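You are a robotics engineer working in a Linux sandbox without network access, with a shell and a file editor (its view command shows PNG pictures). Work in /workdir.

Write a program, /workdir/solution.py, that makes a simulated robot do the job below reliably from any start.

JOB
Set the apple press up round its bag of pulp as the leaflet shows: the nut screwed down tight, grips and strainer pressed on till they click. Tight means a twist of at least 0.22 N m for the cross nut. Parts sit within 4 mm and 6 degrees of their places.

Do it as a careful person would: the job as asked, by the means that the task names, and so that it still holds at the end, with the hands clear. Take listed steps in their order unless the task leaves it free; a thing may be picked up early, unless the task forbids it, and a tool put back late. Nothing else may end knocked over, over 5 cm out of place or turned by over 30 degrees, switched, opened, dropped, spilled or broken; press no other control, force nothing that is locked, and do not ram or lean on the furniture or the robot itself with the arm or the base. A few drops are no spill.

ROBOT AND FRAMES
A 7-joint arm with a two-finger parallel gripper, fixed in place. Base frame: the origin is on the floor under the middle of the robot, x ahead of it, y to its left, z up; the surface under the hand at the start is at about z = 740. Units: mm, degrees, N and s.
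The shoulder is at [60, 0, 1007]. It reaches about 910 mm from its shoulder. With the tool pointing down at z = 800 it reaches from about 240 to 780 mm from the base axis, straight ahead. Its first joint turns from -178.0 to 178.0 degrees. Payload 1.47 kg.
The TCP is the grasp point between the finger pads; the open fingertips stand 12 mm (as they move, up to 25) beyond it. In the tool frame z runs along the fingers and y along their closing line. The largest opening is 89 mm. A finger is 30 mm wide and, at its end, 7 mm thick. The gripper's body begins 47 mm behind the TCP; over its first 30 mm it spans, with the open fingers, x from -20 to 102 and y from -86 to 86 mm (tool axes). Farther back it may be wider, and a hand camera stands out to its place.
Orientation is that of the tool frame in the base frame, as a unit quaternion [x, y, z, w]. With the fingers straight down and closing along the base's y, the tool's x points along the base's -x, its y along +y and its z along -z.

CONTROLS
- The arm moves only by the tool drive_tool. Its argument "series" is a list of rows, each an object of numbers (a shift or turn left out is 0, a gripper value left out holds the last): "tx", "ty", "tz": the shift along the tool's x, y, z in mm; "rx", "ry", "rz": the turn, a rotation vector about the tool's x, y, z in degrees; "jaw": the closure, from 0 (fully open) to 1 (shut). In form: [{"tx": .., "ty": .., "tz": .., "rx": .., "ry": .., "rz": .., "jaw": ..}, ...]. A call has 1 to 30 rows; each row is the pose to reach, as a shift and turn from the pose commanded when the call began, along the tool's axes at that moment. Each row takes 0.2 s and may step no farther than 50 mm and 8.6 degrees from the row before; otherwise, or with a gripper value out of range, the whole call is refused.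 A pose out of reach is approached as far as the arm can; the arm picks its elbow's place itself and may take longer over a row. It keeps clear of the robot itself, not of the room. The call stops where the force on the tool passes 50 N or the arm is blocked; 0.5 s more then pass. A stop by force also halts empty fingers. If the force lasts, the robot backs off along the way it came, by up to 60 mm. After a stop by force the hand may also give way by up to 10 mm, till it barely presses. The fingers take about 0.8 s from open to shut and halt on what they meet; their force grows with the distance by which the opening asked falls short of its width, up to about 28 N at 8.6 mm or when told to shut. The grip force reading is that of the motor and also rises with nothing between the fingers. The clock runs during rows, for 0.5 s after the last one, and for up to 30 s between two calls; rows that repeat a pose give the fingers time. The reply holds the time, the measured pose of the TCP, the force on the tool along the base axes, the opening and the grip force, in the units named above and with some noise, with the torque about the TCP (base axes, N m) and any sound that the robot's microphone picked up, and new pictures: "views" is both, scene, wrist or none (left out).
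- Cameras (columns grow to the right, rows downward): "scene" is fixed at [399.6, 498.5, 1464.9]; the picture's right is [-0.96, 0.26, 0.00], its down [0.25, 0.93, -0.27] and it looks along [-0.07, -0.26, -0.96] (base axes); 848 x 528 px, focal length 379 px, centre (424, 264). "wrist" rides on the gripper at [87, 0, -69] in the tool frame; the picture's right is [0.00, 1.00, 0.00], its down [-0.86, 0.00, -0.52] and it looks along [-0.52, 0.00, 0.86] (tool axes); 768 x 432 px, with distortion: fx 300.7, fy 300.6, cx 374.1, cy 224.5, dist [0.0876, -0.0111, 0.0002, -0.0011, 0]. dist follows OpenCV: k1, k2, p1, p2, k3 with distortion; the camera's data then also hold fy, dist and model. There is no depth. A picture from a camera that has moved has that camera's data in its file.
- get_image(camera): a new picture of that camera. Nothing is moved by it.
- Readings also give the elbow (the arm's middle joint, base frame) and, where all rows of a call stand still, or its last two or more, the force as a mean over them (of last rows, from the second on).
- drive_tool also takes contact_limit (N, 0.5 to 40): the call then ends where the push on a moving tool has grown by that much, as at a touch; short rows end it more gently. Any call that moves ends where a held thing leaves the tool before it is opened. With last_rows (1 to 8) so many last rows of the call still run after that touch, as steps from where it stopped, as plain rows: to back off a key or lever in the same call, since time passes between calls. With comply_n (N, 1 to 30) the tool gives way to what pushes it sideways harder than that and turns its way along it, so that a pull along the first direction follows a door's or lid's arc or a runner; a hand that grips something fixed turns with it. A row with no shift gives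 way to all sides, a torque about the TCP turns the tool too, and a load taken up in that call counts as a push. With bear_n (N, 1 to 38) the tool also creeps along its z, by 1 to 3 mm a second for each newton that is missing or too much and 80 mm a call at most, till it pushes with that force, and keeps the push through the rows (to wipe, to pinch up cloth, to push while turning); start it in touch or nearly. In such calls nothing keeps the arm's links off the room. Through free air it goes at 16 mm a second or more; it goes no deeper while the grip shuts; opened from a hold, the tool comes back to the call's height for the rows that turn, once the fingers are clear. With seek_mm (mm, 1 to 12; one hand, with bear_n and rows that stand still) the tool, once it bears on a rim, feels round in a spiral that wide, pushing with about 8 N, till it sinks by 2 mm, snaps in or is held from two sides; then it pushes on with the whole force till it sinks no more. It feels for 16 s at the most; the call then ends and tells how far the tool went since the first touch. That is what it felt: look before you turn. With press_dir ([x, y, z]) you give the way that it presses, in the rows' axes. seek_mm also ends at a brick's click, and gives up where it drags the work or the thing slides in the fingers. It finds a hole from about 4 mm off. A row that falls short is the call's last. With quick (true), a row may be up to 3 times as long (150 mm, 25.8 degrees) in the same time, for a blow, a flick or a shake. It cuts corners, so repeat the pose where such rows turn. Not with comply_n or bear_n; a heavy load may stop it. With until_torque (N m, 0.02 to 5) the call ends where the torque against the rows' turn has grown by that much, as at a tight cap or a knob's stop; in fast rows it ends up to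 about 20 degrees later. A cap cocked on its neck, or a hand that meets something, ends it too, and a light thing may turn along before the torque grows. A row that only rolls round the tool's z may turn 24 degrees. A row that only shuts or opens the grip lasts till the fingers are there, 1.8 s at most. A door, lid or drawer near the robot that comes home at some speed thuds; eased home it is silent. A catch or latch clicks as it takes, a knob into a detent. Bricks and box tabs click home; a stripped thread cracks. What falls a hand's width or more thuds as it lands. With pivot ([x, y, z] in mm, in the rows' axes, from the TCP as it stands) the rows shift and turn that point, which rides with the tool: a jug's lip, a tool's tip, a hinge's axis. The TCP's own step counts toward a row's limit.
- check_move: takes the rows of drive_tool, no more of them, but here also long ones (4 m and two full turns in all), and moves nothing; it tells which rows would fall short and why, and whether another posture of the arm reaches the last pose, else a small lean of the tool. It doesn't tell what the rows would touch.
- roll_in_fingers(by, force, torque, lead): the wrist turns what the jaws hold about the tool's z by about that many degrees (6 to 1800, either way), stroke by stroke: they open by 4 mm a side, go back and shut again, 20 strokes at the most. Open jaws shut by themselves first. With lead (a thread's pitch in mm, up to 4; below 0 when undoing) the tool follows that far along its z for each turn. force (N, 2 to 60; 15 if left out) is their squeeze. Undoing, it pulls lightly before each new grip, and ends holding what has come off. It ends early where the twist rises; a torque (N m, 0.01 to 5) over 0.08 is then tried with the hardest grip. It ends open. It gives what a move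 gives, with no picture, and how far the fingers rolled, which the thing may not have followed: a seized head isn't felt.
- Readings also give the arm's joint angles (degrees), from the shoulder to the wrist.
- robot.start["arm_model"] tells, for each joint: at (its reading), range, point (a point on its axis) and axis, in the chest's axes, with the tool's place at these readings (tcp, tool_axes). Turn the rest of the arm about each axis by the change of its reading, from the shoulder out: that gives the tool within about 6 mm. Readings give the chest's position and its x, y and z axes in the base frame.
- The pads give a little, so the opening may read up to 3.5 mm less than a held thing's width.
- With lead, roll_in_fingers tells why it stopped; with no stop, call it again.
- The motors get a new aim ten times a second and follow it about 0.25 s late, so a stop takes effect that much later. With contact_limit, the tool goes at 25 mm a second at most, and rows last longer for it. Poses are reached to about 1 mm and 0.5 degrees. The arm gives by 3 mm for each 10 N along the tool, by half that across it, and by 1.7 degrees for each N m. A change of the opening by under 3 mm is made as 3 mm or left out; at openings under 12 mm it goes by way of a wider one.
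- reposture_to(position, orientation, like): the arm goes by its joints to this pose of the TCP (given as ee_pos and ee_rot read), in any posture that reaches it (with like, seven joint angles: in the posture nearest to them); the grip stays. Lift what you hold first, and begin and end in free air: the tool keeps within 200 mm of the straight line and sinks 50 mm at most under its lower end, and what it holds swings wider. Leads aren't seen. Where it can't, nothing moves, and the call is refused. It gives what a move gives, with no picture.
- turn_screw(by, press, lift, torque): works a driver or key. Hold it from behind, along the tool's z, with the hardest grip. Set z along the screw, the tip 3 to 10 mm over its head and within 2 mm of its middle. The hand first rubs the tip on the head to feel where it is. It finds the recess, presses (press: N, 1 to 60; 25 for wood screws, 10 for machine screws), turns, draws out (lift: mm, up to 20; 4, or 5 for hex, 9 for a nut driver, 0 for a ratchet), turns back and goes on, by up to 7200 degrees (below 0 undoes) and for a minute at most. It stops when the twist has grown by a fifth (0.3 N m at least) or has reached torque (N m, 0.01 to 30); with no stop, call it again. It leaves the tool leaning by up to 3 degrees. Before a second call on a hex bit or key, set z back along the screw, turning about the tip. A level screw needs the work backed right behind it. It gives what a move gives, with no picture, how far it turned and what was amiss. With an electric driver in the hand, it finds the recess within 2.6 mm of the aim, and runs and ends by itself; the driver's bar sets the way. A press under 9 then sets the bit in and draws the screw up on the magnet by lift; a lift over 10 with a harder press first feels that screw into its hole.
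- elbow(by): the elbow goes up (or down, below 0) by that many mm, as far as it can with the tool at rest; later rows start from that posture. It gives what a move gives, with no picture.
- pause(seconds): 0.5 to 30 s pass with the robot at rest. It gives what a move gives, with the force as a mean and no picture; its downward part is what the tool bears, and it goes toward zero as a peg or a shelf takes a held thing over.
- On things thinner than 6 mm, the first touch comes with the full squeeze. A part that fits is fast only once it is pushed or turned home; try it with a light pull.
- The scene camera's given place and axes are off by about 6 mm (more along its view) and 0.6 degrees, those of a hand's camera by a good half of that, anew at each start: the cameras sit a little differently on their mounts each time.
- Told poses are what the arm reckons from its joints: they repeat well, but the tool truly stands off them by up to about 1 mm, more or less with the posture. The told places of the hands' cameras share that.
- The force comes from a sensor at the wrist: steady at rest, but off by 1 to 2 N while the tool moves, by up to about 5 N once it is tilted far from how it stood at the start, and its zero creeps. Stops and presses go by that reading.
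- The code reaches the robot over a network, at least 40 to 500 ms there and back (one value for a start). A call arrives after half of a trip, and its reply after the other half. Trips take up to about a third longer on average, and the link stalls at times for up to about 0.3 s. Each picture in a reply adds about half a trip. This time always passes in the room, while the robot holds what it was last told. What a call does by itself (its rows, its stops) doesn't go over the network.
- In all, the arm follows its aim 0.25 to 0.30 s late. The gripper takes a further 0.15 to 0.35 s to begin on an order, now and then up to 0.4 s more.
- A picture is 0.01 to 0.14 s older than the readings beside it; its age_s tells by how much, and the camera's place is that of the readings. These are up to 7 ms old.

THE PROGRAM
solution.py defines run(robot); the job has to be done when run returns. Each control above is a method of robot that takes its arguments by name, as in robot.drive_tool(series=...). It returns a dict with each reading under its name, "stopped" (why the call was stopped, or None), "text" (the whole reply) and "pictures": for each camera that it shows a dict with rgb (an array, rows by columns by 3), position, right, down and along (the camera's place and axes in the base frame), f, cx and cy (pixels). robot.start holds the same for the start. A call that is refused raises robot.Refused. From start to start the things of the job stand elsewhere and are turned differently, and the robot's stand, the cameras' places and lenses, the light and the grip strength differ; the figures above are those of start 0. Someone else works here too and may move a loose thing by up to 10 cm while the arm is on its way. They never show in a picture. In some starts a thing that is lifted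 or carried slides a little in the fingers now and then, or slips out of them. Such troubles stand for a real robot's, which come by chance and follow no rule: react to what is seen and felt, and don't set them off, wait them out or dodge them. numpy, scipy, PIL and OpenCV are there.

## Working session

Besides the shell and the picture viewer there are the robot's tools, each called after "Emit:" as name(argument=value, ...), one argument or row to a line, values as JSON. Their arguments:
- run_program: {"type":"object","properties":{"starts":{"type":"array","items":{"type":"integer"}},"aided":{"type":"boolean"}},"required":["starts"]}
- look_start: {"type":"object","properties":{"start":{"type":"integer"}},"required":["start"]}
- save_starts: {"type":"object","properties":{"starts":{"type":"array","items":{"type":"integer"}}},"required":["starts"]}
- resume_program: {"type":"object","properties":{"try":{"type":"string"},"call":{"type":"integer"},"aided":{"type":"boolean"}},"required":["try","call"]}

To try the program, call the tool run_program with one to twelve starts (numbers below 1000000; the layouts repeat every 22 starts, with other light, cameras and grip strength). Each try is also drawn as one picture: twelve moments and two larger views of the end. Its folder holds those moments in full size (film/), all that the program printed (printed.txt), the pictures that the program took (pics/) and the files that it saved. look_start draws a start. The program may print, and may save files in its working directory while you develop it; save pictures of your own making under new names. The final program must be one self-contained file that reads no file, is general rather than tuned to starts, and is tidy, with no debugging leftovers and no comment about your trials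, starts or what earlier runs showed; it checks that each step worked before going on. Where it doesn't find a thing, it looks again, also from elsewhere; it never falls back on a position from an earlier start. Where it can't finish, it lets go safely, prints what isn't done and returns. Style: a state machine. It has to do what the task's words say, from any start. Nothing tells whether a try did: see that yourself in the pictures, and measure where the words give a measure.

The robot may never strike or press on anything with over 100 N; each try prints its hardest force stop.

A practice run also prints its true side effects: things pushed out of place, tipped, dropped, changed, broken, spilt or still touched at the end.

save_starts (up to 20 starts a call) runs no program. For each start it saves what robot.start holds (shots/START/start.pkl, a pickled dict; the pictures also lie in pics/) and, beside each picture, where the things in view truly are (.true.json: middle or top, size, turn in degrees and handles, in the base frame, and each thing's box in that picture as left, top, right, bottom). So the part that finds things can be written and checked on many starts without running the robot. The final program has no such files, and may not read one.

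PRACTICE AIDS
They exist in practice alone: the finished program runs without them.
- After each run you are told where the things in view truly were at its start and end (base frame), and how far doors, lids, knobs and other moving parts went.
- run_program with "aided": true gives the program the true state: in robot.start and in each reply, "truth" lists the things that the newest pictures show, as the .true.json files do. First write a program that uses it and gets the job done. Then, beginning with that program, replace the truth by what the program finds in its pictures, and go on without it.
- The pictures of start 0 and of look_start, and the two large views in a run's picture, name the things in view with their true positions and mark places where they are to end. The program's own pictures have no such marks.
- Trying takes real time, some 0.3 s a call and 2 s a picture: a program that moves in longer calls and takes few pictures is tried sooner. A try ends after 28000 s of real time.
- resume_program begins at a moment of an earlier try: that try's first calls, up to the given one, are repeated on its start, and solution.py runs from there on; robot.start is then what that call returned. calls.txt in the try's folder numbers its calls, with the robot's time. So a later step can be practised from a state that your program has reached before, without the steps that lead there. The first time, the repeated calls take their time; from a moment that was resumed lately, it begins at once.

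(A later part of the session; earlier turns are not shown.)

```bash
cd /workdir; cat src/h_job.py
```

```text
# ---------------------------------------------------------------- the job

IN_HAND = np.array([2.0, 0.5, 2.0, 1.0, 3.0, 0.7])
NEAR_PRESS = np.array([2.0, 2.0, 1.0, 0.15, 0.15, 0.3])
SLIPS = [(0, 0, 0), (0, 5, 0), (0, 0, 9), (0, 0, -9), (6, 0, 0), (-6, 0, 0), (0, 0, 20), (0, 0, -20)]
HOPS = 1.3 * np.array([(0, 0), (0, 0), (1, 0), (-1, 0), (0, 1), (0, -1), (1, 1), (-1, -1), (1, -1), (-1, 1)])
ON_SPINDLE = np.array([1.5, 1.5, 5.0, 0.5, 0.5, 6.0])
WRIST_END, CRANK, TIGHT, FIRMEST = 168.0, 46.0, 0.38, 44.0


class Job:
    """A state machine: each state is a method that returns the next state."""
    TRIES = 16

    def __init__(self, robot):
        self.robot, self.arm = robot, Arm(robot)
        self.site = self.planner = self.move = None
        self.steps, self.tries, self.shunned = list(LEAFLET), 0, []
        self.held = self.hold = self.grasped_at = self.placed = self.last_seen = None
        self.drift, self.trail, self.fastened = np.eye(4), [], False

    def run(self):
        state = self.survey
        while state:
            try:
                state = state()
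            except (Trouble, self.robot.Refused) as trouble:
                print(f"{self.steps[0].kind if self.steps else 'end'}: {trouble}")
                state = self.recover if self.steps else None

    # ---- moving and looking

    def is_clear(self, tool):
        """Whether the hand and what it holds have room at a tool pose."""
        moving = [(finger_shape(self.arm.opening), tool), (HAND, tool)] + ([(self.held.shape, tool @ self.hold)] if self.held else [])
        standing = self.site.things(self.held) + self.site.bounds if self.site else []
        return all(gap(one, other) > 10 for one in moving for other in standing)

    def travel(self, goal, opening=None):
        """Carries the hand and what it holds over everything on the bench to a pose."""
        points = [finger_shape(0).corners, HAND.corners]
        if self.held:
            points.append(apply(self.hold, self.held.shape.corners))
        hang = max(-(np.vstack(points) @ pose[2, :3]).min() for pose in (self.arm.aim, goal))
        tops = [apply(pose, shape.corners)[:, 2].max() for shape, pose in self.site.fitted] if self.site else []
        self.arm.travel(goal, max([BENCH_Z + SPINDLE_Z, *tops]) + 60 + hang, self.is_clear, opening)

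    def views_of(self, point, sides, distance):
        """Pictures of a point from these sides of the way to it, as far as the arm gets there."""
        pictures, way = [], bearing(point - self.arm.kinematics.shoulder)
        for side in sides:
            views = [viewpoint(point, way + side, pitch, distance) for pitch in (31 if side == 180 else 0, 15, 40, 52)]
            for view in np.array(views)[self.arm.kinematics.solve(views)[1]][:1]:
                self.travel(view, MAX_OPENING)
                pictures.append(self.arm.look())
        return pictures

    def sweep(self, aside=0.0):
        """Pictures of the whole bench, which the scene camera tells the direction of."""
        arm, shoulder = self.arm, self.arm.kinematics.shoulder
        scene = Picture(self.robot.get_image(camera="scene")["pictures"]["scene"], Camera())
        bench = scene.on_level(np.argwhere(scene.colours[::4, ::4] == BENCH)[:, ::-1] * 4, BENCH_Z) - shoulder
        ways = bearing(bench[length(bench[:, :2]) < 900].T)
        ways = (np.mean(np.percentile(ways, [2, 98])) if len(ways) > 50 else 0) + aside + np.arange(-60, 61, 30)
        pictures = []
        for way in ways if bearing(arm.pose[:3, 3] - shoulder) < ways.mean() else ways[::-1]:
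            self.travel(shift(*shoulder[:2]) @ turn(z=way) @ shift(470, 0, BENCH_Z + 420) @ tool_down(180, 32), MAX_OPENING)
            pictures.append(arm.look())
        return pictures

    def read_hold(self, picture, rounds):
        """Measures how the part sits in the fingers."""
        part, tool, others = self.held, self.arm.pose, self.seen_things(self.held)
        pads, rated = tool @ shift(z=fingertip(self.move.width) - 8), []
        for x, z, angle in SLIPS:
            guess = pads @ nudge([x, 0, z, 0, angle, 0]) @ inverse(pads) @ tool @ self.hold
            pose = fit([(part.shape, guess)], [picture], IN_HAND, pads, rounds, others) @ guess
            rated.append((support(part.shape, pose, [picture], others), pose))
            if rated[0][0] > 0.55:
                break
        rating, part.pose = max(rated, key=lambda pair: pair[0])
        self.log("hold", rating, len(rated), as_vector(inverse(pads) @ part.pose @ inverse(self.hold) @ inverse(tool) @ pads))
        if rating < 0.25:
            raise Trouble("it isn't seen in the fingers")
        self.hold = inverse(tool) @ part.pose

    def has_hold(self):
        return self.arm.opening > max(self.move.width - 5.5, 0.6)

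    def check_hold(self):
        if not self.has_hold():
            raise Trouble("it left the fingers")

    def seen_things(self, *but):
        """The things of the site where the latest picture of the press has them."""
        return [(shape, self.drift @ pose) for shape, pose in self.site.things(*but)]

    def read_press(self, picture, part):
        """Measures how far the press stands from where the arm, in this posture, takes it to be."""
        frame = self.site.press.pose @ shift(z=BAG_Z)
        self.drift = fit([thing for thing in self.site.assembly if thing is not part], [picture], NEAR_PRESS, frame,
                         WIDE[1:] + FINE, [(part.shape, self.drift @ part.pose)])
        self.log("press", as_vector(inverse(frame) @ self.drift @ frame))

    def read_part(self, part):
        """Measures a part at the press in a new picture, and tells how well the picture bears it out."""
        picture = self.arm.look()
        self.read_press(picture, part)
        others, guesses, spread = self.seen_things(part), [self.drift @ part.pose], LOOSE
        if part.kind == "nut" and self.steps[0].kind == "nut" and length((part.pose - self.site.spindle.pose)[:2, 3]) < 5:
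            guesses = [self.drift @ self.site.spindle.pose @ shift(z=NUT_Z + height) @ turn(z=angle)
                       for height in (0, 5, 10) for angle in range(0, 180, 6)]
            guesses, spread = sorted(guesses, key=lambda pose: -likeness(part.shape, pose, [picture], others))[:4], ON_SPINDLE
        poses = [refine(part.shape, guess, [picture], spread, WIDE[len(guesses) == 1:] + FINE, others) for guess in guesses]
        rating, pose = max(((support(part.shape, pose, [picture], others), pose) for pose in poses), key=lambda pair: pair[0])
        part.pose = inverse(self.drift) @ pose
        self.site.refresh(picture, self.drift)
        return rating

    def tool_for(self, pose):
        """The tool's pose that has the held part at this pose of the site."""
        return self.drift @ pose @ inverse(self.hold)

    def frame_of(self, step):
        """The frame of a step's place: the press's, moved as the parts that bear this one are."""
        press = self.site.press.pose
        if step.kind == "grip":
            return next(thing.pose for thing in self.site.fitted if thing.kind == "nut")
        if step.kind in ("thrust plate", "nut"):
            return self.site.spindle.pose
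        if step.kind != "block":
            return press
        crib = [inverse(press) @ thing.pose for thing in self.site.fitted if thing.kind in ("half plate", "block")]
        layer = crib[:len(crib) // 2 * 2][-2:]
        x, y, yaw = 0.8 * np.mean([(*pose[:2, 3], wrap(4 * bearing(pose[:2, 0])) / 4) for pose in layer], axis=0)
        return press @ shift(x, y) @ turn(z=yaw)

    def rise(self, height):
        """Goes straight up, gently at first."""
        self.arm.follow([shift(z=z) @ self.arm.aim for z in (3, 8, 16, 30, 50, 80, height) if z <= height])

    def log(self, *values):
        pass

    # ---- states

    def survey(self):
        arm, sweep = self.arm, self.sweep(15 * (self.tries % 3) * (-1) ** self.tries)
        sight_fingers(sweep, arm.pose, arm.opening)
        view = TopView(sweep, shift(z=BENCH_Z), (-100, -700), (800, 700))
        rated = [best_fit("press", guess, sweep, []) for guess in view.guesses(SHAPES["press"], np.eye(4), 3)]
        rating, press = max(rated, key=lambda pair: pair[0], default=(0, None))
        if rating < 0.3:
            raise Trouble("the press isn't in view")
        pictures = sweep + self.views_of(apply(press.pose, 90 * UP), (180, 265, 95, 20), 370)
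        upright = shift(*press.pose[:3, 3]) @ turn(z=bearing(press.pose[:2, 0]))
        press.pose = fit([(press.shape, upright), (SHAPES["spindle"], upright)], pictures, (6, 6, 2, 0, 0, 3), upright,
                         COARSE[1:] + FINE + FINE, camera=arm.camera) @ upright
        if rate(press, pictures, []) < 0.55:
            raise Trouble("the press isn't seen well")
        self.site = Site(press, pictures, arm.kinematics.shoulder)
        self.site.search(STOCK, pictures)
        self.planner, self.tries = Planner(self.site, arm.kinematics), 0
        self.log("survey", as_vector(press.pose), as_vector(arm.camera.mount), [k for k in STOCK if self.site.missing(k)])
        return self.plan

    def plan(self):
        if not self.steps:
            return self.finish
        self.tries += 1
        if self.tries > self.TRIES:
            return self.give_up
        step = self.steps[0]
        parts = [thing for thing in self.site.loose if thing.kind == step.kind]
        if not parts:
            raise Trouble("it isn't in view")
        self.placed = next((part for part in parts if step.has(part, self.frame_of(step), self.fastened)), None)
        if self.placed:
            self.travel(self.planner.view_of(self.placed), MAX_OPENING)
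            return self.inspect
        self.move = self.planner.next_move(parts, step.routes(self.frame_of(step)), self.shunned)
        if self.move is None:
            self.site.loose = [thing for thing in self.site.loose if thing not in parts]
            raise Trouble("no grasp fits")
        self.log("plan", step.kind, self.move.purpose, self.move.cost, self.move.part.centre, apply(self.move.tool, [0, 0, fingertip(self.move.width)]), self.move.tool[2, [0, 2]])
        return self.approach

    def approach(self):
        """Goes over the part and checks that it and its neighbours still lie as they were seen."""
        move, site, part = self.move, self.site, self.move.part
        grasp, before = part.pose @ move.pick, part.centre
        self.travel(shift(z=max(55, site.bench_z + 150 - grasp[2, 3])) @ grasp, move.opening)
        picture, self.drift = self.arm.look(), np.eye(4)
        if site.on_press(part):
            rating = self.read_part(part)
        else:
            rating, seen = best_fit(part.kind, part.pose, [picture], site.things(part))
            rating, part.pose = rating * (seen.pose[:3, 2] @ part.pose[:3, 2] > 0.9), seen.pose
        self.log("seen", rating, part.centre - before)
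        if rating < Site.LIKELY:
            site.loose.remove(part)
        if site.review([picture], before) or rating < Site.LIKELY:
            self.last_seen = move.origin
            return self.search
        return self.grasp if length(part.centre - before) < 9 else self.plan

    def grasp(self):
        arm, move = self.arm, self.move
        self.grasped_at = self.drift @ move.part.pose @ move.pick
        arm.settle(shift(z=42) @ self.grasped_at, 0.8)
        if not arm.move(self.grasped_at, 5, contact_limit=5):
            raise Trouble("the fingers met something on the way down")
        arm.set_opening(0)
        self.log("grasp", arm.opening, move.width, as_vector(inverse(self.grasped_at) @ arm.pose), arm.force)
        if not -4.5 < arm.opening - move.width < 2.5 or arm.opening < 0.6:
            raise Trouble("the fingers didn't close on it")
        self.hold, self.drift = inverse(move.tool), np.eye(4)
        if move.purpose == TIP:
            return self.tip
        self.held = move.part
        return self.lift

    def tip(self):
        """Rolls the nut upright, with its weight on the bench."""
        arm, move = self.arm, self.move
        aside = self.grasped_at @ inverse(move.origin @ move.tool)
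        rows, last = [], arm.aim
        for pose in move.route:
            rows += arm.line(aside @ pose @ move.tool, start=last)
            last = rows[-1]
        if not arm.drive(rows + [last], contact_limit=12):
            raise Trouble("it met something as it was tipped")
        self.log("tipped", arm.opening, arm.force, arm.torque)
        self.held = move.part
        return self.release

    def lift(self):
        self.fastened, self.arm.heard = False, ""
        if not self.arm.move(shift(z=8) @ self.arm.aim, 4, contact_limit=15):
            self.check_hold()
            self.held = None
            raise Trouble("it is stuck")
        self.rise(110 if self.grasped_at[2, 3] < BENCH_Z + 220 else 60)
        self.log("lifted", self.arm.opening, self.arm.force, self.arm.torque)
        self.check_hold()
        self.read_hold(self.arm.look(), COARSE[1:] + FINE)
        return self.carry

    def carry(self):
        self.check_way()
        self.travel(shift(z=4) @ self.tool_for(self.move.route[0]))
        self.check_hold()
        return self.line_up

    def check_way(self):
        """Checks that the route is still open to the hand if the part has slid in the fingers."""
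        slip = as_vector(self.hold @ self.move.tool)
        if length(slip[:3]) > 3 or length(slip[3:]) > 3:
            tools = [pose @ inverse(self.hold) for pose in self.move.route]
            joints, reached = self.arm.kinematics.solve(tools)
            if not reached.all() or np.isinf(self.planner.crowding(tools, self.move.width + 8, joints[-1], [self.held])):
                raise Trouble("it has slid too far in the fingers")

    def line_up(self):
        """Takes the part along its route to just over its place, measuring on the way."""
        arm, route = self.arm, self.move.route
        for k, pose in enumerate(route[:-1]):
            if k and not arm.move(self.tool_for(pose), 5, contact_limit=5):
                raise Trouble("it met something on the way in")
            if k == 0 or pose[2, 3] < route[k - 1][2, 3] - 1:
                self.centre_on(pose)
            self.trail.append(arm.aim)
        return self.lower

    def centre_on(self, pose):
        """Brings the held part to a pose by what the pictures show of it and of the press."""
        for _ in range(3):
            before, picture = self.tool_for(pose), self.arm.look()
            self.read_hold(picture, WIDE + FINE)
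            if self.move.purpose == FIT:
                self.held.pose = inverse(self.drift) @ self.held.pose
                self.read_press(picture, self.held)
            self.check_way()
            change = as_vector(inverse(before) @ self.tool_for(pose))
            self.arm.settle(self.tool_for(pose))
            self.check_hold()
            if length(change[:3]) < 3 and length(change[3:]) < 3:
                break

    def lower(self):
        """Lowers the part till it touches.  If that comes too early, it measures again and then feels round."""
        arm, route, step = self.arm, self.move.route, self.steps[0]
        fitting = self.move.purpose == FIT
        slack = 2.5 if fitting and step.kind != "dish" else 4.0
        for k, (x, y) in enumerate(HOPS if fitting else HOPS[:2]):
            if k == 1:
                arm.move(self.tool_for(route[-2]), 8)
                self.centre_on(route[-2])
            goal = shift(*self.site.press.pose[:3, :2] @ (x, y)) @ self.tool_for(route[-1])
            if k > 1:
                above = shift(z=arm.pose[2, 3] + 3 - goal[2, 3]) @ goal
                arm.drive([shift(z=3) @ arm.aim, above, above])
            if arm.aim[2, 3] - goal[2, 3] < slack + 5 or arm.move(shift(z=slack + 4) @ goal, 3, contact_limit=4):
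                arm.move(shift(z=-5) @ goal, 1.2, contact_limit=3)
            self.check_hold()
            self.log("lowered", k, arm.pose[2, 3] - goal[2, 3], bool(arm.stopped), arm.force, (arm.pose - goal)[:2, 3])
            if fitting and step.turns is ANY_TURN and k and arm.pose[2, 3] - goal[2, 3] >= slack:
                arm.bear([arm.aim] * 2, 8, seek_mm=4)
                self.log("sought", arm.pose[2, 3] - goal[2, 3], arm.force, (arm.pose - goal)[:2, 3])
            if arm.pose[2, 3] - goal[2, 3] < slack:
                return self.start_thread if step.kind == "nut" and fitting else self.release
        raise Trouble("it doesn't go into its place")

    def start_thread(self):
        """Gives the nut its first part of a turn, bearing on it lightly."""
        arm, centre = self.arm, (self.arm.aim @ self.hold)[:3, 3]
        angles = np.arange(6, min(180, WRIST_END - arm.joints[6]), 6)
        arm.bear([about(centre, turn(z=-angle)) @ arm.aim for angle in angles], 3, until_torque=0.3)
        self.log('started', 'z', (inverse(self.drift @ self.site.press.pose) @ arm.pose @ self.hold)[2, 3], 'j7', arm.joints[6], 'F', arm.force, 'T', arm.torque, arm.opening, arm.stopped)
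        return self.release

    def release(self):
        arm, part = self.arm, self.held
        part.pose, self.held, self.trail = inverse(self.drift) @ arm.pose @ self.hold, None, []
        arm.set_opening(self.move.width + 8)
        self.rise(70 if arm.aim[2, 3] < BENCH_Z + 260 else 45)
        if self.move.purpose != FIT:
            part.pose = self.site.settled(part)
            return self.plan
        self.placed, self.fastened = part, "snap" in arm.heard
        return self.inspect

    def inspect(self):
        """Checks that the part sits in its place, and goes on to fasten it or to the next step."""
        part, step = self.placed, self.steps[0]
        rating = self.read_part(part)
        self.log("placed", rating, as_vector(inverse(self.frame_of(step) @ step.place) @ part.pose))
        if rating < 0.4 or not step.has(part, self.frame_of(step), self.fastened):
            self.site.loose.remove(part)
            raise Trouble("it isn't seen in its place")
        if step.proud and not self.fastened:
            return self.spin if part.kind == "nut" else self.press_home
        self.site.loose.remove(part)
        self.site.fitted.append(part)
        self.steps.pop(0)
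        self.move, self.placed, self.tries, self.shunned, self.fastened = None, None, 0, [], False
        return self.plan

    def crank(self, angle):
        """The tool's pose that has the shut fingertips beside the nut's hub, in this direction from it."""
        point = apply(self.drift @ self.site.spindle.pose, (NUT_Z + 10) * UP) + CRANK * turn(z=angle)[:3, 0]
        return shift(*point) @ tool_down(bearing(self.site.press.centre - self.arm.kinematics.shoulder) + 180) @ shift(z=-fingertip(0))

    def twist(self, idle):
        """The tool's twist on the nut in N m, from how its readings differ from the idle ones."""
        arm = self.arm
        lever = (arm.pose - self.drift @ self.site.spindle.pose)[:3, 3] / 1000
        return arm.torque[2] - idle[1][2] + np.cross(lever, arm.force - idle[0])[2]

    def spin(self):
        """Pushes the nut round by its bar with the shut fingers, slowly as it gets stiff, till it is tight."""
        arm = self.arm
        angle = first = bearing(self.placed.pose[:2, 0]) + 90
        self.travel(shift(z=50) @ self.crank(angle), 0)
        if not arm.move(self.crank(angle), 5, contact_limit=4):
            raise Trouble("the fingers met something on the way down")
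        arm.rest()
        idle, wary = (arm.force, arm.torque), 0
        while self.twist(idle) < TIGHT:
            if first - angle > 10 * 360:
                raise Trouble("the thread doesn't take it")
            if wary > 0 or self.twist(idle) > 0.12:
                angle, wary = angle - 3, wary - 1
                arm.drive([self.crank(angle)] * 3)
            else:
                stopped = not arm.drive([self.crank(angle - 10 * k) for k in range(1, 16)], contact_limit=5)
                angle += wrap(bearing((arm.aim - self.drift @ self.site.spindle.pose)[:2, 3]) - angle)
                wary = 6 * stopped
            self.log('spin', first - angle, self.twist(idle), arm.force - idle[0], bool(arm.stopped))
        arm.drive([self.crank(angle + back) for back in (5, 10, 15, 20, 25)])
        self.rise(50)
        arm.set_opening(60)
        self.fastened = True
        return self.inspect

    def press_home(self):
        """Presses on the part with the shut fingers, harder step by step, till it clicks."""
        arm, part = self.arm, self.placed
        tool = self.planner.pressing(apply(part.pose, part.shape.high[2] * UP))
        self.travel(shift(z=35) @ tool, 0)
        self.read_press(arm.look(), part)
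        tool = self.drift @ tool
        arm.settle(shift(z=6) @ tool)
        idle, arm.heard = arm.force, ""
        if arm.move(shift(z=-5) @ tool, 1.2, contact_limit=4) or arm.pose[2, 3] - tool[2, 3] > 4:
            raise Trouble("the fingers didn't come down on it")
        self.log("touch", (arm.pose - tool)[:3, 3], arm.force)
        while "snap" not in arm.heard and arm.force[2] - idle[2] < FIRMEST:
            sideways = 0.2 * (arm.force - idle)[:2]
            if not arm.drive([shift(*sideways, -2) @ arm.aim] * 2) or length((arm.pose - tool)[:3, 3]) > 7:
                raise Trouble("the fingers slid off it")
        self.log("pushed", (arm.aim - tool)[:3, 3], (arm.pose - tool)[:3, 3], arm.force, arm.heard)
        self.rise(70)
        arm.set_opening(50)
        self.fastened = True
        return self.inspect

    def recover(self):
        """Gets the hand empty and clear."""
        self.tries += 1
        if self.tries > self.TRIES:
            return self.give_up
        if self.site is None:
            return self.survey
        if self.move:
            self.shunned.append(self.move.tool)
        self.let_go()
        if self.placed or self.move:
            self.last_seen = (self.placed or self.move.part).pose
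        return self.search

    def let_go(self):
        """Puts what the hand holds back where it was picked, opens the fingers and goes up."""
        arm, part, trail = self.arm, self.held, self.trail
        self.trail = []
        arm.rest(1.0)
        if part and self.has_hold():
            arm.follow(trail[::-1])
            self.travel(shift(z=60) @ self.grasped_at)
            arm.move(self.grasped_at, 3, contact_limit=4)
            part.pose = arm.pose @ self.hold
            part.pose = self.site.settled(part)
        elif part:
            part.pose = arm.pose @ self.hold
            self.site.loose.remove(part)
        self.held = None
        if self.move and not self.placed:
            arm.set_opening(max(arm.opening + 8, self.move.width + 8))
        self.rise(50)

    def search(self):
        """Looks for what is missing: near where the trouble was, in its place, and then all over the bench."""
        site, step, last = self.site, self.steps[0], self.last_seen
        self.move = self.placed = self.last_seen = None
        self.drift = np.eye(4)
        if last is not None:
            around = centre_of(SHAPES[step.kind], last)
            from_press = length((around - site.press.pose[:3, 3])[:2])
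            around[2] = site.bench_z + (BAG_Z if from_press < 110 else 20)
            pictures = self.views_of(around, (180, 110, 250), 330)
            site.review(pictures, around)
            if site.missing(step.kind) and from_press < 250:
                site.adopt(step.kind, [last, *step.seats(self.frame_of(step))], pictures, LOOSE)
            site.search(STOCK, pictures, around)
            site.search([step.kind], pictures, around, every_side=True)
        if site.missing(step.kind):
            pictures = self.sweep(15 * (self.tries % 3) * (-1) ** self.tries)
            site.search(STOCK, pictures)
            site.search([step.kind], pictures, every_side=True)
        self.log("searched", [(k, site.missing(k)) for k in STOCK if site.missing(k)])
        return self.plan

    def give_up(self):
        try:
            self.let_go()
        except (Trouble, self.robot.Refused) as trouble:
            print(f"The hand couldn't be cleared: {trouble}")
        print("Not done:", ", ".join(step.kind for step in self.steps))

    def finish(self):
        self.arm.follow(self.arm.ascent(self.arm.aim, BENCH_Z + 440, self.is_clear), MAX_OPENING)
        print("The press is set up.")


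def run(robot):
    Job(robot).run()
```

```bash
cd /workdir; cat tmp/base.py tmp/ed.py tmp/st.py tmp/v.py; ls runs | tail -40; du -sh runs; df -h . | tail -1
```

```text
import sys,pickle,glob,os,json,time
_src=''.join(open(f).read() for f in sorted(glob.glob('/workdir/src/[a-z]_*.py')))
open('/workdir/tmp/sol.py','w').write(_src)
sys.path.insert(0,'/workdir/tmp')
from sol import *
def load(s): return pickle.load(open(f'/workdir/shots/{s}/start.pkl','rb'))
KN={'half plate':'half plate','press block':'block','thrust plate':'thrust plate','blue juice dish':'dish','green basket half':'green half','red basket half':'red half','basket pin':'pin','cross nut':'nut','outlet strainer':'strainer','yellow grip':'grip'}
def truth_pose(t):
    k=KN[t['name']];c=np.array(t['centre']);y=t['yaw'];S=SHAPES[k]
    if k.endswith(' half') or k=='half plate': R=turn(z=y+90)
    elif k=='dish': R=turn(z=y+90)
    elif k=='nut' and t['tilt']>45: R=turn(z=y)@turn(x=90)
    elif k=='grip' and t['tilt']>45: R=turn(z=y)@turn(y=90)
    else: R=turn(z=y)
    return k,shift(*c)@R@shift(*-S.middle)
def truths(s):
    out=[]
    for c in('scene','wrist'):
        for t in json.load(open(f'/workdir/shots/{s}/pics/000_{c}.true.json'))['things']:
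            if not any(t['centre']==o['centre'] for o in out): out.append(t)
    return [truth_pose(t) for t in out]
def true_press(s):
    T=dict((k,T) for k,T in truths(s))['strainer'];y=round(bearing(T[:3,0])+90)
    return shift(T[0,3],T[1,3],740)@turn(z=y)@shift(90,-435)
def toolof(d):
    T=shift(*d['ee_pos']);T[:3,:3]=Rotation.from_quat(d['ee_rot']).as_matrix();return T
import sol
class _Dummy:
    survey=plan=carry=None
class _U(pickle.Unpickler):
    def find_class(s,m,n): return _Dummy if m=='__main__' else super().find_class(m,n)
    def persistent_load(s,k): return getattr(sol,k[6:],_Dummy) if k.startswith('class:') else FEET if k=='feet' else SHAPES[k]
def rundir(r): return glob.glob(f'/workdir/runs/{r}*')[0]
def look(r,n):
    d=_U(open(f'{rundir(r)}/look{n}.pkl','rb')).load();cam=Camera();cam.mount=d['mount'];T=d['told']
    d['pic']=Picture(dict(rgb=cv2.imdecode(d['rgb'],1),right=T[:3,0],down=T[:3,1],along=T[:3,2],position=T[:3,3],f=d['focal'][0],fy=d['focal'][1],cx=d['centre'][0],cy=d['centre'][1],dist=d['lens']),cam);d['pic'].fingers=[(finger_shape(d['opening']),d['tool'])]
    return d
def looks(r): return sorted(int(f.split('look')[-1][:-4]) for f in glob.glob(f'{rundir(r)}/look*.pkl'))
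def state(r,n): return _U(open(f'{rundir(r)}/st{n}.pkl','rb')).load()
def draw(pic,things,scale=1,extra=()):
    im=cv2.resize(pic.rgb.astype(np.uint8),None,fx=scale,fy=scale,interpolation=cv2.INTER_CUBIC)
    for k,t in enumerate(things):
        e=Edges(pic,*t,[o for o in things if o is not t])
        for p in e.pixels: cv2.circle(im,tuple(((p+.5)*scale-.5).round().astype(int)),1 if scale>1.5 else 0,(255,0,255),-1)
    for sh,T in extra:
        for p in pic.project(apply(T,sh.points)):
            if pic.holds(p): cv2.circle(im,tuple(((p+.5)*scale-.5).round().astype(int)),1,(0,255,255),-1)
    return im
def save(im,name='a'): cv2.imwrite(f'/workdir/tmp/{name}.png',im[...,::-1])
np.set_printoptions(suppress=True,precision=2,linewidth=160)
def true_site(s):
    ref=pickle.load(open('/workdir/tmp/site19.pkl','rb'));P=true_press(s);K=Kinematics(load(s))
    site=Site.__new__(Site);site.press=Thing('press',P);site.fitted=[];site.spindle=Thing('spindle',P);site.low,site.high=ref.low,ref.high
    site.fixtures=[(sh,P) for sh,_ in ref.fixtures];site.bounds=[(sh,P) for sh,_ in ref.bounds[:-1]]+[(ref.bounds[-1][0],shift(*K.shoulder))]
    site.loose=[Thing(k,T) for k,T in truths(s)]+[Thing('rack',P@shift(-35,435))]
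    return site,K
def runpics(r,cam):
    out=[]
    for f in sorted(glob.glob(f'{rundir(r)}/pics/*wrist.png')):
        if not os.path.exists(f[:-3]+'json'): continue
        d=json.load(open(f[:-3]+'json'));d['rgb']=cv2.imread(f)[...,::-1];out.append((os.path.basename(f),d))
        if len(out)>12: break
    return out
def edit(p,*pairs):
    p='/workdir/'+p;s=open(p).read()
    for a,b in zip(pairs[::2],pairs[1::2]):
        assert s.count(a)==1,(p,a,s.count(a))
        s=s.replace(a,b)
    open(p,'w').write(s)
def between(p,a,b,new):
    p='/workdir/'+p;s=open(p).read();i=s.index(a);j=s.index(b,i+1) if b else len(s)
    open(p,'w').write(s[:i]+new+s[j:])
import sys,re,glob
kinds=sys.argv[2].split(',')
for f in sorted(glob.glob(f'/workdir/runs/{sys.argv[1]}*/log.txt')):
    cur=None;rows=[]
    for l in open(f):
        t=l.strip()
        if t.startswith('plan #'): n=t.split()[1]
        m=re.match(r'plan (.*?) (fit it|shift it on the bench|tip it upright) \S+ \[.*?\] \[(.*?)\] \[(.*?)\]',t)
        if m:
            cur=dict(n=n,kind=m[1],p=m[2][:3],g=m[3],t=m[4],hold=[],low=[],end='');rows.append(cur)
        elif cur:
            if t.startswith('hold'):
                v=re.search(r'\[(.*?)\]',t)[1].split();cur['hold'].append(f'{float(v[0]):.1f},{float(v[2]):.1f},{float(v[4]):.1f}')
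            if t.startswith('lowered'): cur['low'].append('%.0f'%float(t.split()[2]))
            if t.startswith('sought'): cur['low'].append('s%.0f'%float(t.split()[1]))
            if t.startswith('placed'): cur['end']+=' P'+t.split()[1]+' '+' '.join('%.1f'%float(x) for x in re.search(r'\[(.*?)\]',t)[1].split())
            if t.startswith('TROUBLE'): cur['end']+=' !'+t[8:30]
    print(f.split('/')[-2])
    for c in rows:
        if c['kind'] in kinds or kinds==['all']: print(' ',c['n'],c['kind'][:6],c['p'],'g',re.sub(r'\.0\b','',c['g']),'t',c['t'].split()[0],'h',' '.join(c['hold'][:3]),'L',' '.join(c['low']),c['end'])
from base import *
# v.py RUN n[:x0,y0,x1,y1[,scale]] ...
r=sys.argv[1];ims=[]
for a in sys.argv[2:]:
    n,*c=a.split(':')
    d=look(r,int(n));site=d['site'];pic=d['pic']
    things=[(sh,d['drift']@T) for sh,T in site.things(d['held'])]
    if d['held']: things.append((d['held'].shape,d['tool']@d['hold']))
    c=[int(v) for v in c[0].split(',')] if c else [0,0,768,432,1]
    s=c[4] if len(c)>4 else max(1,768//(c[2]-c[0]))
    im=draw(pic,things,s);raw=draw(pic,[],s)
    cut=lambda im:im[c[1]*s:c[3]*s,c[0]*s:c[2]*s]
    ims.append(np.hstack([cut(raw),cut(im)]))
w=max(i.shape[1] for i in ims)
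save(np.vstack([np.pad(i,((0,0),(0,w-i.shape[1]),(0,0))) for i in ims]))
002_start1
004_start4
005_start4
006_start4
007_start0
008_start19
008_start3
008_start35
008_start5
008_start7
008_start8
009_start4
010_start4
011_start10
011_start4
012_start4
013_start4
014_start4
015_start4
016_start4
017_start4
018_start0
018_start10
018_start11
018_start2
018_start3
018_start5
018_start7
018_start9
019_start7
020_start7
022_start0
2.0G	runs
/dev/vda        252G  3.7G   78G   5% /
```

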